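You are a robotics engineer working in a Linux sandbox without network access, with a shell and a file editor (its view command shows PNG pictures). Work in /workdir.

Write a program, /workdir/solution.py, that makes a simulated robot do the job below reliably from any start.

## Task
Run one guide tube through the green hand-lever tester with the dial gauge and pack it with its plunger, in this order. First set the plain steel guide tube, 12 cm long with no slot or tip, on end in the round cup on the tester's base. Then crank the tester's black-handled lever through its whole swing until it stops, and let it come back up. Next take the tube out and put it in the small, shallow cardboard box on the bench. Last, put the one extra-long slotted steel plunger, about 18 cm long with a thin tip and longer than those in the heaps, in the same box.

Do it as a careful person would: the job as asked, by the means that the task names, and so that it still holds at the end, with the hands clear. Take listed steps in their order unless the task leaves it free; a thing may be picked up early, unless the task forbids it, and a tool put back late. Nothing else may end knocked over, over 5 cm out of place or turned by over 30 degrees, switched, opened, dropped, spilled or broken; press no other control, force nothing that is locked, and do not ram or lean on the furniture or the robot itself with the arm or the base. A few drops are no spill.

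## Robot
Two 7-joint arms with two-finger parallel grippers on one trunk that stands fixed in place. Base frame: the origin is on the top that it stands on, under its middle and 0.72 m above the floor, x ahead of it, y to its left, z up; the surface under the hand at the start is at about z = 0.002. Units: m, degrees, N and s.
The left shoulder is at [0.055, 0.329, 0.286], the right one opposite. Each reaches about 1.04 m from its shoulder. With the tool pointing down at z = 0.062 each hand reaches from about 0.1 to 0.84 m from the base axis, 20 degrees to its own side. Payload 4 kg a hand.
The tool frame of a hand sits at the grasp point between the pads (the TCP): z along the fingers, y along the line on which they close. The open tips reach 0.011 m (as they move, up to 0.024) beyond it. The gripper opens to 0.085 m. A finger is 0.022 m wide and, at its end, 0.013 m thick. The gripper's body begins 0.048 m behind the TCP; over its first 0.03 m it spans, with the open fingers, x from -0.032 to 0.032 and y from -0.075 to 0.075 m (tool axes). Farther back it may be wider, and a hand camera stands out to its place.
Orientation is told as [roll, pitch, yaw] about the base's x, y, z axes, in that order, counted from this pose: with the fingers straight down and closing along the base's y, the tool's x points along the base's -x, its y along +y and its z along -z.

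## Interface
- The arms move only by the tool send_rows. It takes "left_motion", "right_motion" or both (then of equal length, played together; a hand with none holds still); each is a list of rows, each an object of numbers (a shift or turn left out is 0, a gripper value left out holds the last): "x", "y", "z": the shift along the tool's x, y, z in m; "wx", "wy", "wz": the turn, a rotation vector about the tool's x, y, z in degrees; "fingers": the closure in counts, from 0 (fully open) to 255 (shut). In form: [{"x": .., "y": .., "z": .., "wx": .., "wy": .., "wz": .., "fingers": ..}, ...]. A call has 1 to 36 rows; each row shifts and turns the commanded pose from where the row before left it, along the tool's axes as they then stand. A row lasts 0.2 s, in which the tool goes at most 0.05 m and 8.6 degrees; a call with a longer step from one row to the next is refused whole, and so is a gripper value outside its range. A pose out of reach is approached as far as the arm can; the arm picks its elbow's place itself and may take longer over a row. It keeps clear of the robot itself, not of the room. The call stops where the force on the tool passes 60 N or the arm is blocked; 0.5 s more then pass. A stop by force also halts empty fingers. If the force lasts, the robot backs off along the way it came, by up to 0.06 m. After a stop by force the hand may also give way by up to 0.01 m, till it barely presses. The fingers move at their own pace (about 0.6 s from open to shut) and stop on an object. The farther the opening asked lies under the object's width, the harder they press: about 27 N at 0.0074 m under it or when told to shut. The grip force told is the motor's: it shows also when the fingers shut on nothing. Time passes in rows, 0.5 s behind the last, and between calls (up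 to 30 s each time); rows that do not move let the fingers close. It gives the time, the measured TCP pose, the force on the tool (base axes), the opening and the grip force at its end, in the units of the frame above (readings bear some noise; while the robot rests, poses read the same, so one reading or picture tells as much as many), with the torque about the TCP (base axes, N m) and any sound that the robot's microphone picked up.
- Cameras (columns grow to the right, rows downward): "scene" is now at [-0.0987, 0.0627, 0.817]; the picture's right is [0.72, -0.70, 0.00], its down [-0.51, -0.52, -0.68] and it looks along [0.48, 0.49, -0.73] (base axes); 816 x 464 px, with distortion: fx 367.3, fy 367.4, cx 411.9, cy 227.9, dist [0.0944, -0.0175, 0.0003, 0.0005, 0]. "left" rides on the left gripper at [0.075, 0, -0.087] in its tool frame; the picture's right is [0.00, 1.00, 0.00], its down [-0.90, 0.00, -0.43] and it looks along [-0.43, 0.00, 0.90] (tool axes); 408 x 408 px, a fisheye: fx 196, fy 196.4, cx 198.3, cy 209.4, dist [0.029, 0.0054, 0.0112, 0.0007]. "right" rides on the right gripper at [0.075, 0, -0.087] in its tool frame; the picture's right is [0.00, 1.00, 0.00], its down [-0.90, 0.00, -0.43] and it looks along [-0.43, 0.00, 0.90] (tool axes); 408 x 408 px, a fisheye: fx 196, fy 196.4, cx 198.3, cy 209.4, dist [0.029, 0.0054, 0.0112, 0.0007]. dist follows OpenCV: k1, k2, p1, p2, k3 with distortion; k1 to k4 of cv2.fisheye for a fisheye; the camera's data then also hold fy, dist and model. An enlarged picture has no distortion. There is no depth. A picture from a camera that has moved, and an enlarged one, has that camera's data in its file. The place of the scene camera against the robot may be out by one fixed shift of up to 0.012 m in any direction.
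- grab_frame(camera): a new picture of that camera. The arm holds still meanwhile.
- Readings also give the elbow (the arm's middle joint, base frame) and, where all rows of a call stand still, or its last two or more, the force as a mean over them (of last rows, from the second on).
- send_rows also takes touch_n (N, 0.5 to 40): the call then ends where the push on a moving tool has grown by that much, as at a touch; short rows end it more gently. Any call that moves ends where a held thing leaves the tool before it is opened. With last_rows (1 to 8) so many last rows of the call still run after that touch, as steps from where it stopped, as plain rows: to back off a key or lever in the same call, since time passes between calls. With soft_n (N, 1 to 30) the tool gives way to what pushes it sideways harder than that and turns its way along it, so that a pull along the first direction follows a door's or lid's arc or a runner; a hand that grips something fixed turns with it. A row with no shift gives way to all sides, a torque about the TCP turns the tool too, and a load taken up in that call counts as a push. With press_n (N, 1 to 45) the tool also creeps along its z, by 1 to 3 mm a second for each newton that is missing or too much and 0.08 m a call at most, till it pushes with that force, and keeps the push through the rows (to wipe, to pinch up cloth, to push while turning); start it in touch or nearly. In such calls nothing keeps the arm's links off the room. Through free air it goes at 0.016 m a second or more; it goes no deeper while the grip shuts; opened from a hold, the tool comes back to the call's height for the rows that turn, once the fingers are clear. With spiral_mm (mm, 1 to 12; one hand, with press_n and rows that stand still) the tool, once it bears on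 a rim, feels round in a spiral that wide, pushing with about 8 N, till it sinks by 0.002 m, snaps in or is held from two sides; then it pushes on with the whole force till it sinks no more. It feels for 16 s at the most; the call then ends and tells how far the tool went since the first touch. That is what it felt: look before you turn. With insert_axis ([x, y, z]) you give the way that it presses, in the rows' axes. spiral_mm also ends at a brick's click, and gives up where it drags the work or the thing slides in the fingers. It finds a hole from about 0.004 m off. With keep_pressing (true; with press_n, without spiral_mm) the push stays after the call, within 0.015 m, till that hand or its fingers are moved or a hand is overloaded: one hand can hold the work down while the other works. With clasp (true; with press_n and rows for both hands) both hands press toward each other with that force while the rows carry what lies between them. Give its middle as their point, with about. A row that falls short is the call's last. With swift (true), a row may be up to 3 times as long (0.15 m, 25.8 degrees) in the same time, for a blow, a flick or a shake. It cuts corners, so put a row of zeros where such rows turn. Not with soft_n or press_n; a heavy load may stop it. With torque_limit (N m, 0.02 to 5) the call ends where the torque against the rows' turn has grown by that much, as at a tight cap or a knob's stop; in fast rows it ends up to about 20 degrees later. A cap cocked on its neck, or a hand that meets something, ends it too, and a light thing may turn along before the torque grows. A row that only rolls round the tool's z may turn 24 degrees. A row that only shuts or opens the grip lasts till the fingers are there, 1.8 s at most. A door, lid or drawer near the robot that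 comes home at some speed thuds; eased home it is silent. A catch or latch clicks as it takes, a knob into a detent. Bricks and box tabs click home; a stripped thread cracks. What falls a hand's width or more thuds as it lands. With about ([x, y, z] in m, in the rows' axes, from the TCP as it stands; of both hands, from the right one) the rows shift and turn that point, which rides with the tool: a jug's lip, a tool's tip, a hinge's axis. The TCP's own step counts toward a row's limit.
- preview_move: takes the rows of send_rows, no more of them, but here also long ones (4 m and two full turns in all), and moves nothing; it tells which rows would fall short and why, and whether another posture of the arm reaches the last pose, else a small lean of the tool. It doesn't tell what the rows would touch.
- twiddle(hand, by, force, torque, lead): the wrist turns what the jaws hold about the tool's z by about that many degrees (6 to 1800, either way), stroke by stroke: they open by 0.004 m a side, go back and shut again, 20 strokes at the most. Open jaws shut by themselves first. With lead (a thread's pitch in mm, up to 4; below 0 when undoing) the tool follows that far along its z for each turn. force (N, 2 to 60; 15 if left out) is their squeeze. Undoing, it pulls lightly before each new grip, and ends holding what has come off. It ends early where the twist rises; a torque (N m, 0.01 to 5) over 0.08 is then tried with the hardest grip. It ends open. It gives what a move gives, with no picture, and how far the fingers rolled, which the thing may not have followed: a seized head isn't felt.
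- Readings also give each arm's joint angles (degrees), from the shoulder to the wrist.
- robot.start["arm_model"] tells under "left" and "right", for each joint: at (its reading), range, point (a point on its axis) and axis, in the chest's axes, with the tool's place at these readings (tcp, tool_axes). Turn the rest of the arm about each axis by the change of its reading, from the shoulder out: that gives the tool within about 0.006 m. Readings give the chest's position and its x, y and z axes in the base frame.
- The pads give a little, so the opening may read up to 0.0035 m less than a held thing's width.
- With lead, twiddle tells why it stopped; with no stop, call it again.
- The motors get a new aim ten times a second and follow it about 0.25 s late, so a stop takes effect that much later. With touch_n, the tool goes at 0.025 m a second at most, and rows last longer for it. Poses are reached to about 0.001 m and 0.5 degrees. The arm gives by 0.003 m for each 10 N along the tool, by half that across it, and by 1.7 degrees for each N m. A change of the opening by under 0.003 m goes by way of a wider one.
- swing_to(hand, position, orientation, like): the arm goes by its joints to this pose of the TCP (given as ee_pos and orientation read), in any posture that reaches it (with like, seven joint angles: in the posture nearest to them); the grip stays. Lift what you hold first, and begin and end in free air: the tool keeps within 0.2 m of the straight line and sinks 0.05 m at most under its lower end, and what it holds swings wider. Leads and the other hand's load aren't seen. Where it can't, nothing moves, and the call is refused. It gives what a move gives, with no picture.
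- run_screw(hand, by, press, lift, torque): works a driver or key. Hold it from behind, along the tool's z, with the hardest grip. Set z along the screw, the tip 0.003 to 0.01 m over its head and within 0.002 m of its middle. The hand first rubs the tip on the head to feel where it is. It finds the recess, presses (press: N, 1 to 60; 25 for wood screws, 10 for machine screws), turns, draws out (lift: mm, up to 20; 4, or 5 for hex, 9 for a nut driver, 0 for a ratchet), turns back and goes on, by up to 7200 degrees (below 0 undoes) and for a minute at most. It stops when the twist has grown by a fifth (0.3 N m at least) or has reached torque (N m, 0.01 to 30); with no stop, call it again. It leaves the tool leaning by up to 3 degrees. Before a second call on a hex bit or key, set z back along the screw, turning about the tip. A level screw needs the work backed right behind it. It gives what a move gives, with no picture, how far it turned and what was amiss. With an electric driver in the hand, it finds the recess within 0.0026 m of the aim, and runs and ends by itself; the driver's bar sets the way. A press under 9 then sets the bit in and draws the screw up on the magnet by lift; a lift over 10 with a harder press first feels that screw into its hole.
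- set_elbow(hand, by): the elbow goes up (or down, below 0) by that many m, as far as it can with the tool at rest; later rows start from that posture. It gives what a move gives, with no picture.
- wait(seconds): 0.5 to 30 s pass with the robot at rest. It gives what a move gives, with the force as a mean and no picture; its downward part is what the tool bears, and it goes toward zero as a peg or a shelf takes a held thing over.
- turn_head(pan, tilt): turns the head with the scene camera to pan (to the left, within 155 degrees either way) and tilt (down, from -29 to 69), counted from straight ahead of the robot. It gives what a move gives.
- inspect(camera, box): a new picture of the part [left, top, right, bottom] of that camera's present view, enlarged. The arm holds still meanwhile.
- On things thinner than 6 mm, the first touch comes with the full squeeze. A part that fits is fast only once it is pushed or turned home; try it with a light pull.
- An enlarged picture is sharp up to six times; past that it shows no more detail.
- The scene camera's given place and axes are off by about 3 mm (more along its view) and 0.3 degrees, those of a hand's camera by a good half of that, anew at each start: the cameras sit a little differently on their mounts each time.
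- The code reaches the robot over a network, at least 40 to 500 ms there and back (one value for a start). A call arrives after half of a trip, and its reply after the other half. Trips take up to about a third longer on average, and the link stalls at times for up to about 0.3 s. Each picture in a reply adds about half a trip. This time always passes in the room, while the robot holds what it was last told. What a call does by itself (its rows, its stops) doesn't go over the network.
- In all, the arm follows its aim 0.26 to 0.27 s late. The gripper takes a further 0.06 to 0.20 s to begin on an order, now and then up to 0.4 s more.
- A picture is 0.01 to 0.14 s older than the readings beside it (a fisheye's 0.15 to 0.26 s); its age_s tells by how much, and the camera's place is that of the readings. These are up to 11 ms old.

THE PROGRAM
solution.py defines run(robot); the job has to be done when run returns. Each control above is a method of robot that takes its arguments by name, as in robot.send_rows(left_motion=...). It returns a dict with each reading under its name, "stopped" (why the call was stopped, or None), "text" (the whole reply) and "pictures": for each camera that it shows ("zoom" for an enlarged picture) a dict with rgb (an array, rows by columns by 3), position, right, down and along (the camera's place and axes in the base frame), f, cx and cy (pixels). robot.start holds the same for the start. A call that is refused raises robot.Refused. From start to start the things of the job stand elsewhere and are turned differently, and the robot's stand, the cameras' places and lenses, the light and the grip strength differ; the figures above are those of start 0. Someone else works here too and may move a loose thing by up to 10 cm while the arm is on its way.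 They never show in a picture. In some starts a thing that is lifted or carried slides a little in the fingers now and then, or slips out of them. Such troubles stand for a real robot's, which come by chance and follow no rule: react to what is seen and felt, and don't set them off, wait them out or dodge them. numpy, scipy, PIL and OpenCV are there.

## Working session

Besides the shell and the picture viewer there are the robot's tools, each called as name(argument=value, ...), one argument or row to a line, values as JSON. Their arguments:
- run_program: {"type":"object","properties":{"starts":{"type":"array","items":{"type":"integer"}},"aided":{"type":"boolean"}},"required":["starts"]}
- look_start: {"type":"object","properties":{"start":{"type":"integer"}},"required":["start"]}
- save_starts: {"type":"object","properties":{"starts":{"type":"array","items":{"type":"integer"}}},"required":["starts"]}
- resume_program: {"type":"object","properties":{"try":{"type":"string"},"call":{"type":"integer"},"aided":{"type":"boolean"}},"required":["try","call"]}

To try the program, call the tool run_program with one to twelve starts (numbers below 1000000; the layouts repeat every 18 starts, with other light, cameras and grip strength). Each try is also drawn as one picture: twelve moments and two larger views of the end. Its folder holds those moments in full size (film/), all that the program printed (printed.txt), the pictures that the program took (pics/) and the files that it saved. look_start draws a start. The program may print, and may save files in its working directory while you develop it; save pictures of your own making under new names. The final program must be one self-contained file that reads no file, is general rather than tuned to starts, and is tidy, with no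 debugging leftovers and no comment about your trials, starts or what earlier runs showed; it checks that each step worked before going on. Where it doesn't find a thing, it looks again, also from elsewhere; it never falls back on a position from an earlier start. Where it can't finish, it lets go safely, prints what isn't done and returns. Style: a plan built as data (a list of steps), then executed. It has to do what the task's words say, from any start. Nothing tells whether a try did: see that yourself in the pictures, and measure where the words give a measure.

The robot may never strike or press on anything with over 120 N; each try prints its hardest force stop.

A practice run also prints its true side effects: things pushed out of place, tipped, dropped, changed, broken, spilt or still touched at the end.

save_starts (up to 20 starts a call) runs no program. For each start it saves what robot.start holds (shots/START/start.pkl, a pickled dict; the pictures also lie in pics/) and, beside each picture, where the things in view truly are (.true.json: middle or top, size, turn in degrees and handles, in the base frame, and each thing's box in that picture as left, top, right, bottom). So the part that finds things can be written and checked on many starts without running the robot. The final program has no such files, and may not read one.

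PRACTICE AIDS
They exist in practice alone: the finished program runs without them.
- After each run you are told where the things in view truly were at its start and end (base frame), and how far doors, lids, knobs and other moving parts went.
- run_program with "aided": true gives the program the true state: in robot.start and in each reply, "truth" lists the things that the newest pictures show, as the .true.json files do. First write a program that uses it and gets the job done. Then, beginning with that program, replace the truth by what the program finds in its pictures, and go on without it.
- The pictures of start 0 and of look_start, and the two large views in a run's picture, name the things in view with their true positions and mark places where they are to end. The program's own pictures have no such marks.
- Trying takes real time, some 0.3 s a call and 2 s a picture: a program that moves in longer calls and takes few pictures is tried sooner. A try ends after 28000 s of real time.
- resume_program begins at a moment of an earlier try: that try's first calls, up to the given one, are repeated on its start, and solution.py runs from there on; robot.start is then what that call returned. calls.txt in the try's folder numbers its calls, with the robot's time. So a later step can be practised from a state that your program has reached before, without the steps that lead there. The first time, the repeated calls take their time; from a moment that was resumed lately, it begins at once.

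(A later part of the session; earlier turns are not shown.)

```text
truly, at the end (base frame, m): guide tube middle [0.655, 0.314, 0.011], turned -90.0 degrees; tester's cup top [0.36, 0.585, 0.039], turned 90.0 degrees; tester lever middle [0.303, 0.627, 0.445], turned to -0.0 degrees (shut 0.0, open 80.0); pack box top [0.654, 0.314, 0.004], turned -9.0 degrees; long plunger middle [0.423, 0.32, 0.124], turned -83.0 degrees; slotted plunger middle [0.312, 0.096, 0.013], turned 81.0 degrees; slotted plunger middle [0.455, 0.058, 0.011], turned 73.0 degrees; slotted plunger middle [0.46, 0.047, 0.026], turned 80.0 degrees; punch plunger middle [0.604, 0.153, 0.014], slid to -0.0 (shut 0.0, open 0.018); slotted plunger middle [0.426, 0.043, 0.011], turned 83.0 degrees; small packing box middle [0.654, 0.314, 0.025], turned -9.0 degrees; small striker middle [0.273, 0.086, 0.008], turned -121.0 degrees; punch plunger middle [0.619, 0.121, 0.014], slid to -0.0 (shut 0.0, open 0.018); punch plunger middle [0.609, 0.09, 0.014], slid to -0.0 (shut 0.0, open 0.018); slotted plunger middle [0.315, 0.026, 0.02], turned 82.0 degrees; slotted plunger middle [0.32, 0.042, 0.011], turned -97.0 degrees
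truly, parts that move: tester lever turns from 0 (shut) to 80 (open) degrees: -0 at the start, -0 to -0 on the way, -0 at the end; tester ram slides from 0 (shut) to 60 (open) mm: -0 at the start, -0 to -0 on the way, -0 at the end; punch plunger slides from 0 (shut) to 18 (open) mm: -0 at the start, -0 to -0 on the way, -0 at the end; tester platen slides from 0 (shut) to 6 (open) mm: -0 at the start, -0 to 0.2 on the way, -0 at the end
-84.0, 179) in tool [0.0128 0.0004 0.0266]
glide 58.6 [0.4131, 0.4757, 0.1608] [0.0, -70.2, 115.4] w 0.0143 44.8 None {}
       guide tube ([0.404, 0.495, 0.14], -83.0, 180) in tool [ 0.0123 -0.0001  0.0271]
glide 62.8 [0.4602, 0.4157, 0.2007] [0.0, -20.1, 150.0] w 0.0143 44.7 None {}
       guide tube ([0.463, 0.414, 0.171], -58.0, 130) in tool [0.0133 0.0001 0.0268]
glide 66.7 [0.6524, 0.3125, 0.1298] [0.1, 20.1, 180.0] w 0.0143 45.1 None {}
       guide tube ([0.673, 0.313, 0.109], -92.0, 89) in tool [ 0.0122 -0.0005  0.0266]
glide 69.2 [0.6351, 0.3145, 0.0611] [0.1, 20.1, 180.0] w 0.0143 45.0 None {}
       guide tube ([0.656, 0.315, 0.04], -91.0, 90) in tool [ 0.0124 -0.0005  0.027 ]
glide 73.2 [0.6344, 0.3141, 0.0318] [0.1, 20.1, 180.0] w 0.0143 44.5 stopped in row 14 (left hand): the force on the tool changed by as much as was asked; the commanded pose now lies on the row's line, as far along as the tool got {'stopped in row 14 (left hand)': "the force on the tool changed by as much as was asked; the commanded pose now lies on the row's line, as far along as the tool got"}
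       guide tube ([0.655, 0.314, 0.011], -90.0, 90) in tool [0.0122 0.0001 0.0266]
grip 74.6 [0.6343, 0.3141, 0.0317] [0.1, 20.1, 180.0] w 0.03 0.1 None {}
glide 77.5 [0.6349, 0.3139, 0.2004] [0.1, 9.9, 179.9] w 0.03 0.1 None {}
swing 83.4 [0.3744, 0.329, 0.3913] [-0.2, 0.1, 89.2] w 0.03 0.1 None {}
swing 87.8 [0.2296, 0.1855, 0.0978] [0.0, 40.2, -90.0] w 0.03 0.1 None {}
grip 89.1 [0.2301, 0.1851, 0.0978] [0.0, 40.1, -89.9] w 0.04 0.0 None {}
glide 91.1 [0.2301, 0.2311, 0.0439] [0.0, 40.1, -90.0] w 0.04 0.1 None {}
glide 93.6 [0.2298, 0.2424, 0.0295] [0.0, 40.1, -89.9] w 0.04 0.1 None {}
grip 94.9 [0.2298, 0.2423, 0.0295] [0.0, 40.1, -89.9] w 0.0201 44.9 None {}
       long plunger ([0.23, 0.292, 0.01], -179.0, 90) in tool [0.0255 0.0003 0.0469]
glide 96.9 [0.2295, 0.2046, 0.0749] [0.1, 39.7, -90.1] w 0.0201 44.7 None {}
       long plunger ([0.23, 0.255, 0.055], -102.0, 90) in tool [0.0261 0.0003 0.0475]
glide 100.1 [0.3509, 0.2434, 0.109] [-0.1, 40.2, -90.1] w 0.0201 44.9 None {}
       long plunger ([0.351, 0.293, 0.09], 173.0, 90) in tool [0.0256 0.0001 0.0465]
glide 102.4 [0.4231, 0.2704, 0.1429] [0.2, 40.0, -89.7] w 0.0201 45.0 None {'left hand out of reach, approached as far as the arm can': 'row 6 (row 6: joint 6, 7 at its end (1 is at the shoulder); short by 0.022 m and 0.0 degrees)'}
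       long plunger ([0.423, 0.321, 0.124], -80.0, 90) in tool [0.0266 0.     0.047 ]

start 6: the program ran to its end; ended at 114 s after 63 calls; force stops 0; side effects: long plunger is still touched; tester lever was not taken as far as it goes; picture: runs/006_start6/film.png
truly, at the start (base frame, m): guide tube middle [0.291, 0.26, 0.007], turned 90.0 degrees; tester's cup top [0.31, 0.585, 0.039], turned 90.0 degrees; tester lever middle [0.253, 0.627, 0.445], turned to -0.0 degrees (shut 0.0, open 80.0); pack box top [0.596, 0.339, 0.004], turned 98.0 degrees; long plunger middle [0.18, 0.293, 0.01], turned -90.0 degrees; tester ram middle [0.31, 0.585, 0.334], slid to -0.0 (shut 0.0, open 0.06); slotted plunger middle [0.341, -0.283, 0.029], turned -85.0 degrees; small striker middle [0.404, -0.325, 0.025], turned -49.0 degrees; slotted plunger middle [0.343, -0.376, 0.019], turned 73.0 degrees; small striker middle [0.469, -0.422, 0.042], turned -109.0 degrees; slotted plunger middle [0.289, -0.245, 0.023], turned 93.0 degrees; slotted plunger middle [0.338, -0.272, 0.014], turned -3.0 degrees; small striker middle [0.406, -0.341, 0.008], turned -119.0 degrees; thin tube middle [0.351, -0.331, 0.008], turned 72.0 degrees; slotted plunger middle [0.331, -0.423, 0.011], turned -55.0 degrees; slotted plunger middle [0.333, -0.291, 0.011], turned -98.0 degrees
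truly, at the end (base frame, m): guide tube middle [0.596, 0.34, 0.033], turned 155.0 degrees; tester's cup top [0.31, 0.585, 0.039], turned 90.0 degrees; tester lever middle [0.253, 0.627, 0.445], turned to -0.0 degrees (shut 0.0, open 80.0); pack box top [0.596, 0.339, 0.004], turned 98.0 degrees; long plunger middle [0.413, 0.337, 0.135], turned -89.0 degrees; small packing box middle [0.596, 0.339, 0.025], turned 98.0 degrees; punch plunger middle [0.554, 0.153, 0.014], slid to -0.0 (shut 0.0, open 0.018); slotted plunger middle [0.405, 0.058, 0.011], turned 73.0 degrees; punch plunger middle [0.569, 0.121, 0.014], slid to -0.0 (shut 0.0, open 0.018); slotted plunger middle [0.41, 0.047, 0.026], turned 80.0 degrees; slotted plunger middle [0.262, 0.096, 0.013], turned 81.0 degrees; punch plunger middle [0.559, 0.09, 0.014], slid to -0.0 (shut 0.0, open 0.018); slotted plunger middle [0.376, 0.043, 0.011], turned 83.0 degrees; spring punch middle [0.628, 0.151, 0.014], turned 89.0 degrees; small striker middle [0.223, 0.086, 0.008], turned -121.0 degrees; punch plunger middle [0.449, 0.01, 0.014], slid to -0.0 (shut 0.0, open 0.018)
truly, parts that move: tester lever turns from 0 (shut) to 80 (open) degrees: -0 at the start, -0 to -0 on the way, -0 at the end; tester ram slides from 0 (shut) to 60 (open) mm: -0 at the start, -0 to -0 on the way, -0 at the end; punch plunger slides from 0 (shut) to 18 (open) mm: -0 at the start, -0 to -0 on the way, -0 at the end; tester platen slides from 0 (shut) to 6 (open) mm: -0 at the start, -0 to 0.2 on the way, -0 at the end
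4] w 0.0139 42.9 None {}
       guide tube ([0.351, 0.495, 0.14], -74.0, 179) in tool [ 0.0116 -0.0002  0.029 ]
glide 70.7 [0.4099, 0.416, 0.2002] [0.3, -20.2, 150.1] w 0.0139 43.5 None {}
       guide tube ([0.411, 0.415, 0.169], -43.0, 130) in tool [0.0121 0.0002 0.0288]
glide 75.0 [0.5959, 0.3384, 0.1308] [-0.2, 20.1, 179.8] w 0.0139 43.0 None {}
       guide tube ([0.617, 0.339, 0.108], -92.0, 90) in tool [ 0.012  -0.0006  0.0287]
glide 78.2 [0.5767, 0.3386, 0.0607] [0.2, 20.5, 179.8] w 0.0139 42.8 None {}
       guide tube ([0.598, 0.339, 0.042], -163.0, 75) in tool [ 0.0134 -0.0006  0.025 ]
glide 81.5 [0.5764, 0.3393, 0.0504] [0.1, 20.8, -179.6] w 0.0136 43.3 stopped in row 7 (left hand): the force on the tool changed by as much as was asked; the commanded pose now lies on the row's line, as far along as the tool got {'stopped in row 7 (left hand)': "the force on the tool changed by as much as was asked; the commanded pose now lies on the row's line, as far along as the tool got"}
       guide tube ([0.597, 0.339, 0.034], 170.0, 67) in tool [0.0134 0.0004 0.0226]
grip 82.7 [0.5758, 0.3388, 0.0503] [0.1, 20.1, -179.6] w 0.03 0.0 None {}
       guide tube ([0.596, 0.34, 0.033], 155.0, 68) in tool [ 0.013  -0.0011  0.0232]
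glide 85.5 [0.5765, 0.3385, 0.2] [-0.1, 9.9, 179.9] w 0.03 0.0 None {}
swing 91.6 [0.3735, 0.3284, 0.392] [-0.1, 0.1, 89.0] w 0.03 0.0 None {}
swing 95.5 [0.1793, 0.1851, 0.098] [0.3, 40.2, -89.8] w 0.03 0.1 None {}
grip 97.2 [0.1796, 0.1852, 0.0981] [-0.2, 39.8, -89.9] w 0.0396 0.1 None {}
glide 99.5 [0.181, 0.23, 0.0444] [0.3, 40.2, -90.1] w 0.0396 0.1 None {}
glide 102.3 [0.1796, 0.2427, 0.029] [-0.2, 39.9, -90.0] w 0.0396 0.1 None {}
grip 103.8 [0.1796, 0.2425, 0.029] [-0.2, 39.9, -90.0] w 0.0206 42.9 None {}
       long plunger ([0.18, 0.292, 0.01], -178.0, 90) in tool [0.0258 0.0006 0.0463]
glide 106.0 [0.1799, 0.205, 0.0747] [-0.2, 39.8, -90.0] w 0.0206 42.7 None {}
       long plunger ([0.18, 0.255, 0.056], -138.0, 90) in tool [0.0264 0.0003 0.0464]
glide 109.8 [0.2999, 0.2419, 0.1104] [0.4, 40.4, -90.0] w 0.0206 42.7 None {}
       long plunger ([0.3, 0.292, 0.089], -77.0, 92) in tool [ 0.0243 -0.0002  0.0488]
glide 113.2 [0.413, 0.2876, 0.1611] [0.2, 39.9, -89.8] w 0.0206 43.2 None {'left hand out of reach, approached as far as the arm can': 'row 8 (row 8: joint 6, 7 at its end (1 is at the shoulder); short by 0.013 m and 0.0 degrees)'}
       long plunger ([0.413, 0.337, 0.135], -88.0, 96) in tool [ 0.0212 -0.      0.0517]

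start 7: the program ran to its end; ended at 105 s after 63 calls; force stops 0; side effects: long plunger is still touched; tester lever was not taken as far as it goes; picture: runs/006_start7/film.png
truly, at the start (base frame, m): guide tube middle [0.341, 0.21, 0.007], turned 90.0 degrees; tester's cup top [0.36, 0.535, 0.039], turned 90.0 degrees; pack box top [0.652, 0.318, 0.004], turned -22.0 degrees; long plunger middle [0.23, 0.243, 0.01], turned -90.0 degrees; tester ram middle [0.36, 0.535, 0.334], slid to -0.0 (shut 0.0, open 0.06); slotted plunger middle [0.391, -0.333, 0.029], turned -85.0 degrees; slotted plunger middle [0.339, -0.295, 0.023], turned 93.0 degrees; slotted plunger middle [0.291, -0.266, 0.024], turned 178.0 degrees; slotted plunger middle [0.443, -0.258, 0.022], turned 70.0 degrees; slotted plunger middle [0.388, -0.322, 0.014], turned -3.0 degrees; slotted plunger middle [0.383, -0.341, 0.011], turned -98.0 degrees; slotted plunger middle [0.357, -0.308, 0.011], turned 93.0 degrees; slotted plunger middle [0.393, -0.426, 0.019], turned 73.0 degrees; slotted plunger middle [0.405, -0.264, 0.017], turned 59.0 degrees; slotted plunger middle [0.342, -0.25, 0.027], turned 75.0 degrees; slotted plunger middle [0.346, -0.374, 0.011], turned -19.0 degrees
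truly, at the end (base frame, m): guide tube middle [0.654, 0.317, 0.011], turned -90.0 degrees; tester's cup top [0.36, 0.535, 0.039], turned 90.0 degrees; tester lever middle [0.303, 0.577, 0.445], turned to -0.0 degrees (shut 0.0, open 80.0); pack box top [0.651, 0.316, 0.004], turned -22.0 degrees; long plunger middle [0.426, 0.272, 0.124], turned -56.0 degrees; slotted plunger middle [0.312, 0.046, 0.013], turned 81.0 degrees; slotted plunger middle [0.455, 0.008, 0.011], turned 73.0 degrees; slotted plunger middle [0.46, -0.003, 0.026], turned 80.0 degrees; punch plunger middle [0.604, 0.103, 0.014], slid to -0.0 (shut 0.0, open 0.018); slotted plunger middle [0.426, -0.007, 0.011], turned 83.0 degrees; small striker middle [0.273, 0.036, 0.008], turned -121.0 degrees; small packing box middle [0.651, 0.316, 0.025], turned -22.0 degrees; punch plunger middle [0.619, 0.071, 0.014], slid to -0.0 (shut 0.0, open 0.018); punch plunger middle [0.609, 0.04, 0.014], slid to -0.0 (shut 0.0, open 0.018); slotted plunger middle [0.315, -0.024, 0.02], turned 82.0 degrees; slotted plunger middle [0.32, -0.008, 0.011], turned -97.0 degrees
truly, parts that move: tester ram slides from 0 (shut) to 60 (open) mm: -0 at the start, -0 to -0 on the way, -0 at the end; punch plunger slides from 0 (shut) to 18 (open) mm: -0 at the start, -0 to -0 on the way, -0 at the end; tester platen slides from 0 (shut) to 6 (open) mm: -0 at the start, -0 to 0.2 on the way, -0 at the end; tester lever turns from 0 (shut) to 80 (open) degrees: -0 at the start, -0 to -0 on the way, -0 at the end
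  0.0256]
glide 57.5 [0.3672, 0.5173, 0.159] [-1.0, -70.3, 116.1] w 0.0142 27.1 None {}
       guide tube ([0.359, 0.535, 0.138], -83.0, 180) in tool [0.0132 0.     0.0254]
glide 60.0 [0.4101, 0.4265, 0.1623] [0.3, -70.1, 114.3] w 0.0142 26.7 None {}
       guide tube ([0.402, 0.444, 0.141], -84.0, 179) in tool [0.0135 0.     0.0254]
glide 64.3 [0.46, 0.3647, 0.2008] [0.3, -19.7, 150.0] w 0.0142 26.9 None {}
       guide tube ([0.463, 0.363, 0.172], -57.0, 130) in tool [ 0.013  -0.0002  0.026 ]
glide 68.2 [0.652, 0.3183, 0.1286] [-0.2, 19.8, 179.9] w 0.0142 26.5 None {}
       guide tube ([0.673, 0.318, 0.109], -89.0, 90) in tool [0.0131 0.0004 0.0256]
glide 70.8 [0.6321, 0.3179, 0.0607] [0.2, 20.1, -179.9] w 0.0142 26.9 None {}
       guide tube ([0.654, 0.318, 0.041], -90.0, 90) in tool [ 0.0138 -0.0002  0.026 ]
glide 75.1 [0.633, 0.3182, 0.0304] [0.2, 20.1, -179.9] w 0.0142 26.9 None {}
       guide tube ([0.654, 0.318, 0.011], -90.0, 90) in tool [0.0131 0.0001 0.0254]
grip 76.2 [0.633, 0.3181, 0.0304] [-0.2, 19.8, 179.9] w 0.0302 0.0 None {}
       guide tube ([0.654, 0.317, 0.011], -90.0, 90) in tool [0.0132 0.0012 0.0254]
       pack box ([0.651, 0.316, 0.004], -22.0, None) in tool [0.008  0.0022 0.0309]
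glide 79.1 [0.6306, 0.3167, 0.2004] [0.1, 10.2, 180.0] w 0.0302 0.0 None {}
swing 85.0 [0.3745, 0.3285, 0.3911] [-0.2, 0.1, 89.1] w 0.0302 0.1 None {}
swing 89.0 [0.2299, 0.1351, 0.0977] [0.0, 39.9, -89.9] w 0.0302 0.0 None {}
grip 90.4 [0.2298, 0.135, 0.0975] [0.0, 40.0, -89.9] w 0.0405 0.1 None {}
glide 92.5 [0.2301, 0.1807, 0.0437] [0.0, 40.0, -89.9] w 0.0405 0.1 None {}
glide 95.0 [0.2305, 0.1929, 0.0297] [0.0, 40.1, -90.3] w 0.0405 0.1 None {}
grip 96.4 [0.2305, 0.1927, 0.0298] [0.0, 40.1, -90.3] w 0.0203 26.5 None {}
       long plunger ([0.23, 0.242, 0.01], -177.0, 90) in tool [ 0.025  -0.0008  0.0469]
glide 98.5 [0.2293, 0.155, 0.0741] [-0.1, 39.9, -89.9] w 0.0203 26.4 None {}
       long plunger ([0.229, 0.205, 0.054], -125.0, 90) in tool [ 0.0255 -0.0001  0.0475]
glide 101.8 [0.3505, 0.1934, 0.1096] [0.2, 40.1, -90.1] w 0.0203 26.9 None {}
       long plunger ([0.35, 0.243, 0.09], -30.0, 90) in tool [ 0.0253 -0.0008  0.0469]
glide 104.3 [0.4261, 0.2222, 0.1438] [0.4, 39.9, -89.8] w 0.0203 26.7 None {'left hand out of reach, approached as far as the arm can': 'row 6 (row 6: joint 6, 7 at its end (1 is at the shoulder); short by 0.02 m and 0.0 degrees)'}
       long plunger ([0.426, 0.272, 0.124], -55.0, 90) in tool [ 0.0255 -0.0003  0.0471]

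start 8: the program ran to its end; ended at 104 s after 63 calls; force stops 0; side effects: long plunger is still touched; tester lever was not taken as far as it goes; picture: runs/006_start8/film.png
truly, at the start (base frame, m): guide tube middle [0.291, 0.26, 0.007], turned 90.0 degrees; tester's cup top [0.31, 0.585, 0.039], turned 90.0 degrees; tester lever middle [0.253, 0.627, 0.445], turned to -0.0 degrees (shut 0.0, open 80.0); pack box top [0.57, 0.429, 0.004], turned 11.0 degrees; long plunger middle [0.18, 0.293, 0.01], turned -90.0 degrees; tester ram middle [0.31, 0.585, 0.334], slid to -0.0 (shut 0.0, open 0.06); slotted plunger middle [0.341, -0.283, 0.029], turned -85.0 degrees; small striker middle [0.404, -0.325, 0.025], turned -49.0 degrees; slotted plunger middle [0.343, -0.376, 0.019], turned 73.0 degrees; small striker middle [0.469, -0.422, 0.042], turned -109.0 degrees; slotted plunger middle [0.289, -0.245, 0.023], turned 93.0 degrees; slotted plunger middle [0.338, -0.272, 0.014], turned -3.0 degrees; small striker middle [0.406, -0.341, 0.008], turned -119.0 degrees; thin tube middle [0.351, -0.331, 0.008], turned 72.0 degrees; slotted plunger middle [0.331, -0.423, 0.011], turned -55.0 degrees; slotted plunger middle [0.333, -0.291, 0.011], turned -98.0 degrees
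truly, at the end (base frame, m): guide tube middle [0.573, 0.429, 0.011], turned -90.0 degrees; tester's cup top [0.31, 0.585, 0.039], turned 90.0 degrees; tester lever middle [0.253, 0.627, 0.445], turned to -0.0 degrees (shut 0.0, open 80.0); pack box top [0.57, 0.43, 0.004], turned 11.0 degrees; long plunger middle [0.414, 0.338, 0.143], turned -38.0 degrees; punch plunger middle [0.554, 0.153, 0.014], slid to -0.0 (shut 0.0, open 0.018); small packing box middle [0.57, 0.43, 0.025], turned 11.0 degrees; slotted plunger middle [0.405, 0.058, 0.011], turned 73.0 degrees; punch plunger middle [0.569, 0.121, 0.014], slid to -0.0 (shut 0.0, open 0.018); slotted plunger middle [0.41, 0.047, 0.026], turned 80.0 degrees; slotted plunger middle [0.262, 0.096, 0.013], turned 81.0 degrees; punch plunger middle [0.559, 0.09, 0.014], slid to -0.0 (shut 0.0, open 0.018); slotted plunger middle [0.376, 0.043, 0.011], turned 83.0 degrees; spring punch middle [0.628, 0.151, 0.014], turned 89.0 degrees; small striker middle [0.223, 0.086, 0.008], turned -121.0 degrees; punch plunger middle [0.449, 0.01, 0.014], slid to -0.0 (shut 0.0, open 0.018)
truly, parts that move: tester lever turns from 0 (shut) to 80 (open) degrees: -0 at the start, -0 to -0 on the way, -0 at the end; tester ram slides from 0 (shut) to 60 (open) mm: -0 at the start, -0 to -0 on the way, -0 at the end; punch plunger slides from 0 (shut) to 18 (open) mm: -0 at the start, -0 to -0 on the way, -0 at the end; tester platen slides from 0 (shut) to 6 (open) mm: -0 at the start, -0 to 0.2 on the way, -0 at the end
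74]
glide 64.5 [0.4108, 0.415, 0.2002] [0.2, -19.8, 149.6] w 0.0141 26.3 None {}
       guide tube ([0.416, 0.412, 0.169], -56.0, 130) in tool [ 0.0162 -0.0001  0.0273]
glide 68.4 [0.5683, 0.4295, 0.131] [-0.4, 20.0, -180.0] w 0.0141 26.9 None {}
       guide tube ([0.593, 0.43, 0.111], -89.0, 90) in tool [ 0.0164 -0.0003  0.0272]
glide 71.0 [0.5515, 0.4287, 0.0587] [0.1, 20.0, -179.9] w 0.0141 26.6 None {}
       guide tube ([0.576, 0.429, 0.038], -89.0, 90) in tool [ 0.0159 -0.0003  0.0278]
glide 75.3 [0.5488, 0.4289, 0.0312] [0.1, 20.1, -179.9] w 0.0141 26.9 stopped in row 14 (left hand): the force on the tool changed by as much as was asked; the commanded pose now lies on the row's line, as far along as the tool got {'stopped in row 14 (left hand)': "the force on the tool changed by as much as was asked; the commanded pose now lies on the row's line, as far along as the tool got"}
       guide tube ([0.574, 0.429, 0.011], -90.0, 90) in tool [ 0.0167 -0.0001  0.0276]
grip 76.4 [0.5487, 0.4289, 0.0311] [0.2, 20.0, -179.9] w 0.0304 0.2 None {}
       guide tube ([0.573, 0.429, 0.011], -90.0, 90) in tool [ 0.016  -0.0002  0.0272]
       pack box ([0.57, 0.43, 0.004], 11.0, None) in tool [ 0.0107 -0.0012  0.0327]
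glide 79.4 [0.5502, 0.4284, 0.2001] [0.0, 10.0, -179.8] w 0.0304 0.1 None {}
swing 84.5 [0.3747, 0.3287, 0.3918] [0.0, 0.2, 89.2] w 0.0304 0.1 None {}
swing 88.2 [0.1798, 0.1848, 0.0983] [0.4, 39.9, -89.8] w 0.0304 0.0 None {}
grip 89.6 [0.18, 0.1849, 0.0984] [0.4, 39.9, -89.7] w 0.0404 0.1 None {}
glide 91.7 [0.1801, 0.2307, 0.0447] [-0.5, 40.1, -90.3] w 0.0404 0.0 None {}
glide 94.2 [0.1801, 0.242, 0.0278] [0.0, 40.1, -90.0] w 0.0404 0.0 None {}
grip 95.5 [0.1801, 0.242, 0.0278] [0.0, 40.1, -90.0] w 0.0204 26.8 None {}
       long plunger ([0.18, 0.292, 0.01], -179.0, 90) in tool [ 0.0268 -0.0001  0.0458]
glide 97.6 [0.1804, 0.2046, 0.0748] [0.0, 40.0, -90.0] w 0.0204 27.0 None {}
       long plunger ([0.18, 0.255, 0.057], -150.0, 90) in tool [ 0.0272 -0.0004  0.046 ]
glide 100.9 [0.2987, 0.2438, 0.1099] [0.0, 40.0, -90.0] w 0.0204 26.4 None {}
       long plunger ([0.299, 0.295, 0.092], -156.0, 90) in tool [0.0277 0.0003 0.0466]
glide 103.7 [0.4141, 0.2874, 0.1609] [0.4, 40.0, -89.6] w 0.0204 26.8 None {'left hand out of reach, approached as far as the arm can': 'row 8 (row 8: joint 6, 7 at its end (1 is at the shoulder); short by 0.013 m and 0.0 degrees)'}
       long plunger ([0.414, 0.338, 0.143], -25.0, 90) in tool [ 0.0273 -0.0001  0.0462]

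start 9: the program ran to its end; ended at 95 s after 63 calls; force stops 0; side effects: long plunger is still touched; tester lever was not taken as far as it goes; picture: runs/006_start9/film.png
truly, at the start (base frame, m): guide tube middle [0.341, 0.21, 0.007], turned 90.0 degrees; tester's cup top [0.36, 0.535, 0.039], turned 90.0 degrees; tester lever middle [0.303, 0.577, 0.445], turned to -0.0 degrees (shut 0.0, open 80.0); pack box top [0.683, 0.238, 0.004], turned -73.0 degrees; long plunger middle [0.23, 0.243, 0.01], turned -90.0 degrees; tester ram middle [0.36, 0.535, 0.334], slid to -0.0 (shut 0.0, open 0.06); slotted plunger middle [0.391, -0.333, 0.029], turned -85.0 degrees; slotted plunger middle [0.339, -0.295, 0.023], turned 93.0 degrees; slotted plunger middle [0.291, -0.266, 0.024], turned 178.0 degrees; slotted plunger middle [0.443, -0.258, 0.022], turned 70.0 degrees; slotted plunger middle [0.388, -0.322, 0.014], turned -3.0 degrees; slotted plunger middle [0.383, -0.341, 0.011], turned -98.0 degrees; slotted plunger middle [0.357, -0.308, 0.011], turned 93.0 degrees; slotted plunger middle [0.393, -0.426, 0.019], turned 73.0 degrees; slotted plunger middle [0.405, -0.264, 0.017], turned 59.0 degrees; slotted plunger middle [0.342, -0.25, 0.027], turned 75.0 degrees
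truly, at the end (base frame, m): guide tube middle [0.683, 0.237, 0.027], turned -118.0 degrees; tester's cup top [0.36, 0.535, 0.039], turned 90.0 degrees; tester lever middle [0.303, 0.577, 0.445], turned to -0.0 degrees (shut 0.0, open 80.0); pack box top [0.683, 0.238, 0.004], turned -73.0 degrees; long plunger middle [0.427, 0.274, 0.127], turned -33.0 degrees; slotted plunger middle [0.312, 0.046, 0.013], turned 81.0 degrees; slotted plunger middle [0.455, 0.008, 0.011], turned 73.0 degrees; slotted plunger middle [0.46, -0.003, 0.026], turned 80.0 degrees; punch plunger middle [0.604, 0.103, 0.014], slid to -0.0 (shut 0.0, open 0.018); slotted plunger middle [0.426, -0.007, 0.011], turned 83.0 degrees; small striker middle [0.273, 0.036, 0.008], turned -121.0 degrees; punch plunger middle [0.619, 0.071, 0.014], slid to -0.0 (shut 0.0, open 0.018); small packing box middle [0.683, 0.238, 0.025], turned -73.0 degrees; punch plunger middle [0.609, 0.04, 0.014], slid to -0.0 (shut 0.0, open 0.018); slotted plunger middle [0.315, -0.024, 0.02], turned 82.0 degrees; slotted plunger middle [0.32, -0.008, 0.011], turned -97.0 degrees
truly, parts that move: tester lever turns from 0 (shut) to 80 (open) degrees: -0 at the start, -0 to -0 on the way, -0 at the end; tester ram slides from 0 (shut) to 60 (open) mm: -0 at the start, -0 to -0 on the way, -0 at the end; punch plunger slides from 0 (shut) to 18 (open) mm: -0 at the start, -0 to -0 on the way, -0 at the end; tester platen slides from 0 (shut) to 6 (open) mm: -0 at the start, -0 to 0.2 on the way, -0 at the end
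ool [0.0119 0.0003 0.029 ]
glide 51.3 [0.4104, 0.4241, 0.1621] [0.2, -70.0, 114.8] w 0.0142 21.6 None {}
       guide tube ([0.401, 0.446, 0.141], -84.0, 179) in tool [ 0.0117 -0.0008  0.0296]
glide 55.5 [0.4607, 0.3672, 0.2016] [-0.3, -20.2, 150.2] w 0.0142 22.0 None {}
       guide tube ([0.462, 0.367, 0.17], -58.0, 130) in tool [ 0.0121 -0.0003  0.0292]
glide 59.7 [0.683, 0.2367, 0.1303] [0.3, 20.2, 179.8] w 0.0142 21.2 None {}
       guide tube ([0.704, 0.237, 0.107], -89.0, 90) in tool [ 0.0117 -0.0005  0.0291]
glide 62.3 [0.6624, 0.2372, 0.0598] [-0.1, 20.1, -180.0] w 0.0139 21.5 None {}
       guide tube ([0.683, 0.237, 0.041], -117.0, 75) in tool [0.0129 0.0002 0.0247]
glide 65.1 [0.6622, 0.2375, 0.0451] [-0.1, 19.8, -179.9] w 0.0139 21.8 stopped in row 8 (left hand): the force on the tool changed by as much as was asked; the commanded pose now lies on the row's line, as far along as the tool got {'stopped in row 8 (left hand)': "the force on the tool changed by as much as was asked; the commanded pose now lies on the row's line, as far along as the tool got"}
       guide tube ([0.683, 0.237, 0.027], -118.0, 74) in tool [0.0134 0.0006 0.0241]
grip 66.4 [0.6622, 0.2375, 0.045] [-0.1, 19.8, -179.9] w 0.0299 0.1 None {}
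glide 69.3 [0.6622, 0.2384, 0.1979] [0.2, 10.2, -180.0] w 0.0299 0.0 None {}
swing 75.5 [0.3741, 0.3281, 0.3911] [-0.2, 0.0, 89.2] w 0.0299 0.0 None {}
swing 79.5 [0.2301, 0.1352, 0.0978] [-0.2, 40.1, -90.1] w 0.0299 0.1 None {}
grip 80.9 [0.2299, 0.1352, 0.0976] [-0.1, 40.0, -90.0] w 0.04 0.0 None {}
glide 83.0 [0.2317, 0.1807, 0.0455] [-0.1, 40.0, -90.0] w 0.04 0.1 None {}
glide 85.6 [0.2276, 0.1927, 0.0276] [-0.1, 40.0, -90.0] w 0.04 0.0 None {}
grip 86.9 [0.2276, 0.1927, 0.0277] [-0.1, 40.1, -90.0] w 0.0206 21.5 None {}
       long plunger ([0.228, 0.243, 0.01], -1.0, 90) in tool [0.0271 0.0005 0.0459]
glide 89.0 [0.2293, 0.1527, 0.0772] [0.3, 40.1, -90.1] w 0.0206 21.9 None {}
       long plunger ([0.23, 0.203, 0.06], -2.0, 90) in tool [0.0274 0.0004 0.0456]
glide 92.2 [0.3523, 0.1956, 0.1072] [0.0, 39.9, -90.2] w 0.0206 21.9 None {}
       long plunger ([0.353, 0.245, 0.09], -27.0, 90) in tool [0.0269 0.0005 0.0449]
glide 94.4 [0.4263, 0.2244, 0.1451] [0.0, 39.9, -89.7] w 0.0206 21.8 None {'left hand out of reach, approached as far as the arm can': 'row 5 (row 5: joint 6, 7 at its end (1 is at the shoulder); short by 0.011 m and 0.0 degrees)'}
       long plunger ([0.427, 0.274, 0.127], -31.0, 90) in tool [0.0264 0.001  0.0457]

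start 10: the program ran to its end; ended at 101 s after 63 calls; force stops 0; side effects: long plunger is still touched; tester lever was not taken as far as it goes; picture: runs/006_start10/film.png
truly, at the start (base frame, m): guide tube middle [0.341, 0.21, 0.007], turned 90.0 degrees; tester's cup top [0.36, 0.535, 0.039], turned 90.0 degrees; tester lever middle [0.303, 0.577, 0.445], turned to -0.0 degrees (shut 0.0, open 80.0); pack box top [0.644, 0.303, 0.004], turned 31.0 degrees; long plunger middle [0.23, 0.243, 0.01], turned -90.0 degrees; tester ram middle [0.36, 0.535, 0.334], slid to -0.0 (shut 0.0, open 0.06); slotted plunger middle [0.391, -0.333, 0.029], turned -85.0 degrees; slotted plunger middle [0.339, -0.295, 0.023], turned 93.0 degrees; slotted plunger middle [0.291, -0.266, 0.024], turned 178.0 degrees; slotted plunger middle [0.443, -0.258, 0.022], turned 70.0 degrees; slotted plunger middle [0.388, -0.322, 0.014], turned -3.0 degrees; slotted plunger middle [0.383, -0.341, 0.011], turned -98.0 degrees; slotted plunger middle [0.357, -0.308, 0.011], turned 93.0 degrees; slotted plunger middle [0.393, -0.426, 0.019], turned 73.0 degrees; slotted plunger middle [0.405, -0.264, 0.017], turned 59.0 degrees; slotted plunger middle [0.342, -0.25, 0.027], turned 75.0 degrees
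truly, at the end (base frame, m): guide tube middle [0.647, 0.305, 0.011], turned -91.0 degrees; tester's cup top [0.36, 0.535, 0.039], turned 90.0 degrees; tester lever middle [0.303, 0.577, 0.445], turned to -0.0 degrees (shut 0.0, open 80.0); pack box top [0.643, 0.306, 0.004], turned 31.0 degrees; long plunger middle [0.426, 0.272, 0.124], turned -50.0 degrees; slotted plunger middle [0.312, 0.046, 0.013], turned 81.0 degrees; slotted plunger middle [0.455, 0.008, 0.011], turned 73.0 degrees; slotted plunger middle [0.46, -0.003, 0.026], turned 80.0 degrees; punch plunger middle [0.604, 0.103, 0.014], slid to -0.0 (shut 0.0, open 0.018); slotted plunger middle [0.426, -0.007, 0.011], turned 83.0 degrees; small packing box middle [0.643, 0.306, 0.025], turned 31.0 degrees; small striker middle [0.273, 0.036, 0.008], turned -121.0 degrees; punch plunger middle [0.619, 0.071, 0.014], slid to -0.0 (shut 0.0, open 0.018); punch plunger middle [0.609, 0.04, 0.014], slid to -0.0 (shut 0.0, open 0.018); slotted plunger middle [0.315, -0.024, 0.02], turned 82.0 degrees; slotted plunger middle [0.32, -0.008, 0.011], turned -97.0 degrees
truly, parts that move: tester lever turns from 0 (shut) to 80 (open) degrees: -0 at the start, -0 to -0 on the way, -0 at the end; tester ram slides from 0 (shut) to 60 (open) mm: -0 at the start, -0 to -0 on the way, -0 at the end; punch plunger slides from 0 (shut) to 18 (open) mm: -0 at the start, -0 to -0 on the way, -0 at the end; tester platen slides from 0 (shut) to 6 (open) mm: -0 at the start, -0 to 0.2 on the way, -0 at the end
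3 0.0004 0.0284]
glide 61.8 [0.459, 0.3658, 0.2014] [0.1, -19.9, 150.2] w 0.0144 39.6 None {}
       guide tube ([0.462, 0.364, 0.17], -59.0, 130) in tool [0.014  0.     0.0283]
glide 65.7 [0.6439, 0.3023, 0.1294] [0.1, 20.0, -179.9] w 0.0144 40.0 None {}
       guide tube ([0.667, 0.302, 0.107], -91.0, 90) in tool [0.014  0.0003 0.029 ]
glide 68.2 [0.6244, 0.3031, 0.0605] [-0.3, 20.1, 179.9] w 0.0144 39.5 None {}
       guide tube ([0.648, 0.303, 0.038], -92.0, 90) in tool [0.0144 0.0002 0.0292]
glide 71.8 [0.6244, 0.3031, 0.0332] [-0.3, 20.1, 179.9] w 0.0144 39.7 stopped in row 13 (left hand): the force on the tool changed by as much as was asked; the commanded pose now lies on the row's line, as far along as the tool got {'stopped in row 13 (left hand)': "the force on the tool changed by as much as was asked; the commanded pose now lies on the row's line, as far along as the tool got"}
       guide tube ([0.647, 0.303, 0.011], -90.0, 90) in tool [0.0136 0.0002 0.0286]
grip 73.0 [0.6244, 0.3032, 0.0331] [0.1, 19.7, -180.0] w 0.0298 0.0 None {}
       guide tube ([0.647, 0.305, 0.011], -91.0, 90) in tool [ 0.0138 -0.0018  0.0284]
       pack box ([0.643, 0.306, 0.004], 31.0, None) in tool [ 0.0077 -0.0029  0.0337]
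glide 75.9 [0.6243, 0.3029, 0.1984] [-0.1, 10.2, 179.8] w 0.0298 0.0 None {}
swing 81.7 [0.3748, 0.329, 0.3916] [-0.1, 0.2, 89.2] w 0.0298 0.0 None {}
swing 85.6 [0.23, 0.1349, 0.0975] [-0.1, 40.0, -89.9] w 0.0298 0.1 None {}
grip 86.9 [0.2298, 0.1351, 0.0977] [-0.1, 40.1, -89.9] w 0.0401 0.1 None {}
glide 89.0 [0.2306, 0.1799, 0.0436] [0.2, 39.8, -90.2] w 0.0401 0.2 None {}
glide 91.4 [0.2303, 0.1926, 0.03] [-0.2, 40.2, -89.9] w 0.0401 0.0 None {}
grip 92.7 [0.2304, 0.1925, 0.03] [-0.1, 40.2, -89.9] w 0.0203 39.6 None {}
       long plunger ([0.23, 0.243, 0.01], -2.0, 90) in tool [ 0.0257 -0.0002  0.0479]
glide 94.7 [0.229, 0.1547, 0.0752] [-0.1, 40.0, -90.0] w 0.0203 39.7 None {}
       long plunger ([0.229, 0.204, 0.055], -76.0, 90) in tool [0.0248 0.0001 0.0472]
glide 97.8 [0.3503, 0.1939, 0.1085] [-0.1, 40.0, -90.0] w 0.0203 40.1 None {}
       long plunger ([0.35, 0.244, 0.088], -76.0, 90) in tool [ 0.0252 -0.0002  0.0479]
glide 100.0 [0.4264, 0.2225, 0.1442] [0.3, 39.8, -89.8] w 0.0203 39.9 None {'left hand out of reach, approached as far as the arm can': 'row 6 (row 6: joint 6, 7 at its end (1 is at the shoulder); short by 0.019 m and 0.0 degrees)'}
       long plunger ([0.426, 0.272, 0.124], -50.0, 90) in tool [ 0.0251 -0.0005  0.0472]

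start 11: the program ran to its end; ended at 122 s after 63 calls; force stops 0; side effects: long plunger is still touched; tester lever was not taken as far as it goes; picture: runs/006_start11/film.png
truly, at the start (base frame, m): guide tube middle [0.291, 0.26, 0.007], turned 90.0 degrees; tester's cup top [0.31, 0.585, 0.039], turned 90.0 degrees; tester lever middle [0.253, 0.627, 0.445], turned to -0.0 degrees (shut 0.0, open 80.0); pack box top [0.629, 0.365, 0.004], turned -6.0 degrees; long plunger middle [0.18, 0.293, 0.01], turned -90.0 degrees; tester ram middle [0.31, 0.585, 0.334], slid to -0.0 (shut 0.0, open 0.06); slotted plunger middle [0.341, -0.283, 0.029], turned -85.0 degrees; small striker middle [0.404, -0.325, 0.025], turned -49.0 degrees; slotted plunger middle [0.343, -0.376, 0.019], turned 73.0 degrees; small striker middle [0.469, -0.422, 0.042], turned -109.0 degrees; slotted plunger middle [0.289, -0.245, 0.023], turned 93.0 degrees; slotted plunger middle [0.338, -0.272, 0.014], turned -3.0 degrees; small striker middle [0.406, -0.341, 0.008], turned -119.0 degrees; thin tube middle [0.351, -0.331, 0.008], turned 72.0 degrees; slotted plunger middle [0.331, -0.423, 0.011], turned -55.0 degrees; slotted plunger middle [0.333, -0.291, 0.011], turned -98.0 degrees
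truly, at the end (base frame, m): guide tube middle [0.632, 0.366, 0.011], turned -91.0 degrees; tester's cup top [0.31, 0.585, 0.039], turned 90.0 degrees; tester lever middle [0.253, 0.627, 0.445], turned to -0.0 degrees (shut 0.0, open 80.0); pack box top [0.629, 0.365, 0.004], turned -6.0 degrees; long plunger middle [0.414, 0.336, 0.142], turned 36.0 degrees; punch plunger middle [0.554, 0.153, 0.014], slid to -0.0 (shut 0.0, open 0.018); slotted plunger middle [0.405, 0.058, 0.011], turned 73.0 degrees; punch plunger middle [0.569, 0.121, 0.014], slid to -0.0 (shut 0.0, open 0.018); slotted plunger middle [0.41, 0.047, 0.026], turned 80.0 degrees; small packing box middle [0.629, 0.365, 0.025], turned -6.0 degrees; slotted plunger middle [0.262, 0.096, 0.013], turned 81.0 degrees; punch plunger middle [0.559, 0.09, 0.014], slid to -0.0 (shut 0.0, open 0.018); slotted plunger middle [0.376, 0.043, 0.011], turned 83.0 degrees; spring punch middle [0.628, 0.151, 0.014], turned 89.0 degrees; small striker middle [0.223, 0.086, 0.008], turned -121.0 degrees; punch plunger middle [0.449, 0.01, 0.014], slid to -0.0 (shut 0.0, open 0.018)
truly, parts that move: tester lever turns from 0 (shut) to 80 (open) degrees: -0 at the start, -0 to -0 on the way, -0 at the end; tester ram slides from 0 (shut) to 60 (open) mm: -0 at the start, -0 to -0 on the way, -0 at the end; punch plunger slides from 0 (shut) to 18 (open) mm: -0 at the start, -0 to -0 on the way, -0 at the end; tester platen slides from 0 (shut) to 6 (open) mm: -0 at the start, -0 to 0.2 on the way, -0 at the end
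2] w 0.0143 23.8 None {}
       guide tube ([0.353, 0.495, 0.138], -90.0, 179) in tool [ 0.0141 -0.0002  0.0267]
glide 74.1 [0.4103, 0.4148, 0.201] [0.3, -20.0, 149.7] w 0.0143 24.1 None {}
       guide tube ([0.414, 0.413, 0.171], -66.0, 130) in tool [ 0.0141 -0.0005  0.0268]
glide 79.1 [0.6288, 0.3654, 0.1299] [0.0, 20.1, 180.0] w 0.0137 23.6 None {}
       guide tube ([0.651, 0.365, 0.109], -90.0, 90) in tool [0.0137 0.0004 0.0273]
glide 82.6 [0.6086, 0.3661, 0.0602] [0.0, 20.0, 179.9] w 0.0137 23.7 None {}
       guide tube ([0.631, 0.366, 0.039], -90.0, 90) in tool [0.0138 0.0001 0.0276]
glide 87.5 [0.609, 0.3643, 0.0325] [0.0, 20.2, 179.9] w 0.0137 23.9 stopped in row 14 (left hand): the force on the tool changed by as much as was asked; the commanded pose now lies on the row's line, as far along as the tool got {'stopped in row 14 (left hand)': "the force on the tool changed by as much as was asked; the commanded pose now lies on the row's line, as far along as the tool got"}
       guide tube ([0.632, 0.364, 0.011], -91.0, 90) in tool [0.0142 0.0003 0.0281]
grip 88.9 [0.6091, 0.3642, 0.0325] [0.0, 20.2, 179.9] w 0.0299 0.0 None {}
       guide tube ([0.632, 0.366, 0.011], -91.0, 90) in tool [ 0.0141 -0.0018  0.0281]
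glide 92.0 [0.6088, 0.3654, 0.1999] [-0.1, 9.9, -179.9] w 0.0299 0.0 None {}
swing 98.1 [0.3737, 0.329, 0.3919] [-0.2, 0.0, 88.9] w 0.0299 0.0 None {}
swing 102.1 [0.1797, 0.1852, 0.0976] [0.3, 39.9, -89.8] w 0.0299 0.0 None {}
grip 103.9 [0.1799, 0.1852, 0.0977] [-0.1, 40.3, -89.9] w 0.0398 0.0 None {}
glide 106.2 [0.1798, 0.2297, 0.0444] [0.3, 39.9, -90.1] w 0.0398 0.1 None {}
glide 109.2 [0.18, 0.244, 0.0289] [-0.2, 39.7, -89.9] w 0.0398 0.1 None {}
grip 110.7 [0.18, 0.244, 0.029] [-0.2, 39.7, -89.9] w 0.0204 23.8 None {}
       long plunger ([0.18, 0.292, 0.01], -167.0, 90) in tool [0.0248 0.0002 0.0453]
glide 113.1 [0.1804, 0.2037, 0.0746] [-0.2, 40.2, -90.4] w 0.0204 24.5 None {}
       long plunger ([0.181, 0.253, 0.056], 88.0, 89) in tool [0.0257 0.0004 0.046 ]
glide 117.2 [0.2995, 0.243, 0.1091] [0.4, 40.0, -89.8] w 0.0204 24.0 None {}
       long plunger ([0.3, 0.292, 0.091], 32.0, 90) in tool [0.0259 0.0004 0.0454]
glide 120.9 [0.4133, 0.2875, 0.16] [0.1, 39.9, -90.0] w 0.0204 24.0 None {'left hand out of reach, approached as far as the arm can': 'row 8 (row 8: joint 6, 7 at its end (1 is at the shoulder); short by 0.014 m and 0.0 degrees)'}
       long plunger ([0.414, 0.336, 0.141], 48.0, 90) in tool [0.025  0.0006 0.0457]

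start 12: the program ran to its end; ended at 120 s after 63 calls; force stops 0; side effects: long plunger is still touched; tester lever was not taken as far as it goes; picture: runs/006_start12/film.png
truly, at the start (base frame, m): guide tube middle [0.291, 0.26, 0.007], turned 90.0 degrees; tester's cup top [0.31, 0.585, 0.039], turned 90.0 degrees; tester lever middle [0.253, 0.627, 0.445], turned to -0.0 degrees (shut 0.0, open 80.0); pack box top [0.614, 0.38, 0.004], turned 63.0 degrees; long plunger middle [0.18, 0.293, 0.01], turned -90.0 degrees; tester ram middle [0.31, 0.585, 0.334], slid to -0.0 (shut 0.0, open 0.06); slotted plunger middle [0.341, -0.283, 0.029], turned -85.0 degrees; small striker middle [0.404, -0.325, 0.025], turned -49.0 degrees; slotted plunger middle [0.343, -0.376, 0.019], turned 73.0 degrees; small striker middle [0.469, -0.422, 0.042], turned -109.0 degrees; slotted plunger middle [0.289, -0.245, 0.023], turned 93.0 degrees; slotted plunger middle [0.338, -0.272, 0.014], turned -3.0 degrees; small striker middle [0.406, -0.341, 0.008], turned -119.0 degrees; thin tube middle [0.351, -0.331, 0.008], turned 72.0 degrees; slotted plunger middle [0.331, -0.423, 0.011], turned -55.0 degrees; slotted plunger middle [0.333, -0.291, 0.011], turned -98.0 degrees
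truly, at the end (base frame, m): guide tube middle [0.616, 0.383, 0.011], turned 90.0 degrees; tester's cup top [0.31, 0.585, 0.039], turned 90.0 degrees; tester lever middle [0.253, 0.627, 0.445], turned to -0.0 degrees (shut 0.0, open 80.0); pack box top [0.615, 0.38, 0.004], turned 63.0 degrees; long plunger middle [0.413, 0.335, 0.142], turned 123.0 degrees; punch plunger middle [0.554, 0.153, 0.014], slid to -0.0 (shut 0.0, open 0.018); small packing box middle [0.615, 0.38, 0.025], turned 63.0 degrees; slotted plunger middle [0.405, 0.058, 0.011], turned 73.0 degrees; punch plunger middle [0.569, 0.121, 0.014], slid to -0.0 (shut 0.0, open 0.018); slotted plunger middle [0.41, 0.047, 0.026], turned 80.0 degrees; slotted plunger middle [0.262, 0.096, 0.013], turned 81.0 degrees; punch plunger middle [0.559, 0.09, 0.014], slid to -0.0 (shut 0.0, open 0.018); slotted plunger middle [0.376, 0.043, 0.011], turned 83.0 degrees; spring punch middle [0.628, 0.151, 0.014], turned 89.0 degrees; small striker middle [0.223, 0.086, 0.008], turned -121.0 degrees; punch plunger middle [0.449, 0.01, 0.014], slid to -0.0 (shut 0.0, open 0.018)
truly, parts that move: tester lever turns from 0 (shut) to 80 (open) degrees: -0 at the start, -0 to -0 on the way, -0 at the end; tester ram slides from 0 (shut) to 60 (open) mm: -0 at the start, -0 to -0 on the way, -0 at the end; punch plunger slides from 0 (shut) to 18 (open) mm: -0 at the start, -0 to -0 on the way, -0 at the end; tester platen slides from 0 (shut) to 6 (open) mm: -0 at the start, -0 to 0.2 on the way, -0 at the end
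.     0.0298]
glide 73.5 [0.4113, 0.4159, 0.2018] [-0.2, -19.9, 150.4] w 0.0145 30.0 None {}
       guide tube ([0.414, 0.415, 0.169], -56.0, 130) in tool [ 0.0138 -0.0004  0.0299]
glide 78.3 [0.6126, 0.3797, 0.1292] [0.2, 19.9, 179.9] w 0.0141 29.7 None {}
       guide tube ([0.636, 0.38, 0.105], -84.0, 91) in tool [ 0.0138 -0.0004  0.0307]
glide 81.8 [0.5944, 0.3803, 0.0584] [0.2, 19.8, 179.9] w 0.0135 29.0 None {}
       guide tube ([0.618, 0.38, 0.04], -176.0, 74) in tool [0.016  0.0002 0.0253]
glide 85.6 [0.5941, 0.3798, 0.0451] [0.1, 19.9, 179.9] w 0.0135 29.7 stopped in row 8 (left hand): the force on the tool changed by as much as was asked; the commanded pose now lies on the row's line, as far along as the tool got {'stopped in row 8 (left hand)': "the force on the tool changed by as much as was asked; the commanded pose now lies on the row's line, as far along as the tool got"}
       guide tube ([0.617, 0.38, 0.027], 180.0, 74) in tool [ 0.0154 -0.0003  0.0248]
       pack box ([0.615, 0.38, 0.004], 63.0, None) in tool [ 0.0057 -0.0003  0.0458]
grip 86.9 [0.594, 0.3798, 0.0451] [-0.3, 20.2, 179.8] w 0.0297 0.0 None {}
       guide tube ([0.616, 0.383, 0.011], 90.0, 90) in tool [ 0.0089 -0.0031  0.0396]
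glide 90.0 [0.5946, 0.3796, 0.201] [0.1, 9.9, -179.8] w 0.0297 0.0 None {}
swing 96.1 [0.374, 0.3282, 0.3919] [0.2, -0.1, 89.1] w 0.0297 0.0 None {}
swing 100.1 [0.1797, 0.185, 0.0979] [0.0, 39.9, -90.3] w 0.0297 0.0 None {}
grip 102.0 [0.1801, 0.1852, 0.098] [0.1, 39.9, -90.1] w 0.04 0.1 None {}
glide 104.3 [0.1797, 0.2304, 0.0439] [0.1, 40.0, -89.6] w 0.04 0.0 None {}
glide 107.0 [0.1797, 0.243, 0.0293] [0.2, 40.1, -90.0] w 0.04 0.1 None {}
grip 108.5 [0.1797, 0.2429, 0.0293] [0.2, 40.1, -90.0] w 0.0203 29.7 None {}
       long plunger ([0.18, 0.292, 0.01], -180.0, 90) in tool [0.0251 0.0001 0.0464]
glide 110.8 [0.1812, 0.2046, 0.0751] [-0.2, 40.2, -90.3] w 0.0203 30.2 None {}
       long plunger ([0.181, 0.254, 0.056], 169.0, 90) in tool [ 0.0254 -0.0003  0.0465]
glide 114.9 [0.2985, 0.2429, 0.109] [-0.1, 39.6, -90.1] w 0.0203 29.2 None {}
       long plunger ([0.298, 0.292, 0.089], -133.0, 90) in tool [ 0.0251 -0.0005  0.0467]
glide 118.6 [0.4133, 0.2858, 0.1613] [0.1, 40.4, -89.6] w 0.0203 29.6 None {'left hand out of reach, approached as far as the arm can': 'row 8 (row 8: joint 6, 7 at its end (1 is at the shoulder); short by 0.014 m and 0.0 degrees)'}
       long plunger ([0.413, 0.336, 0.142], 121.0, 90) in tool [ 0.0257 -0.      0.0472]
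```

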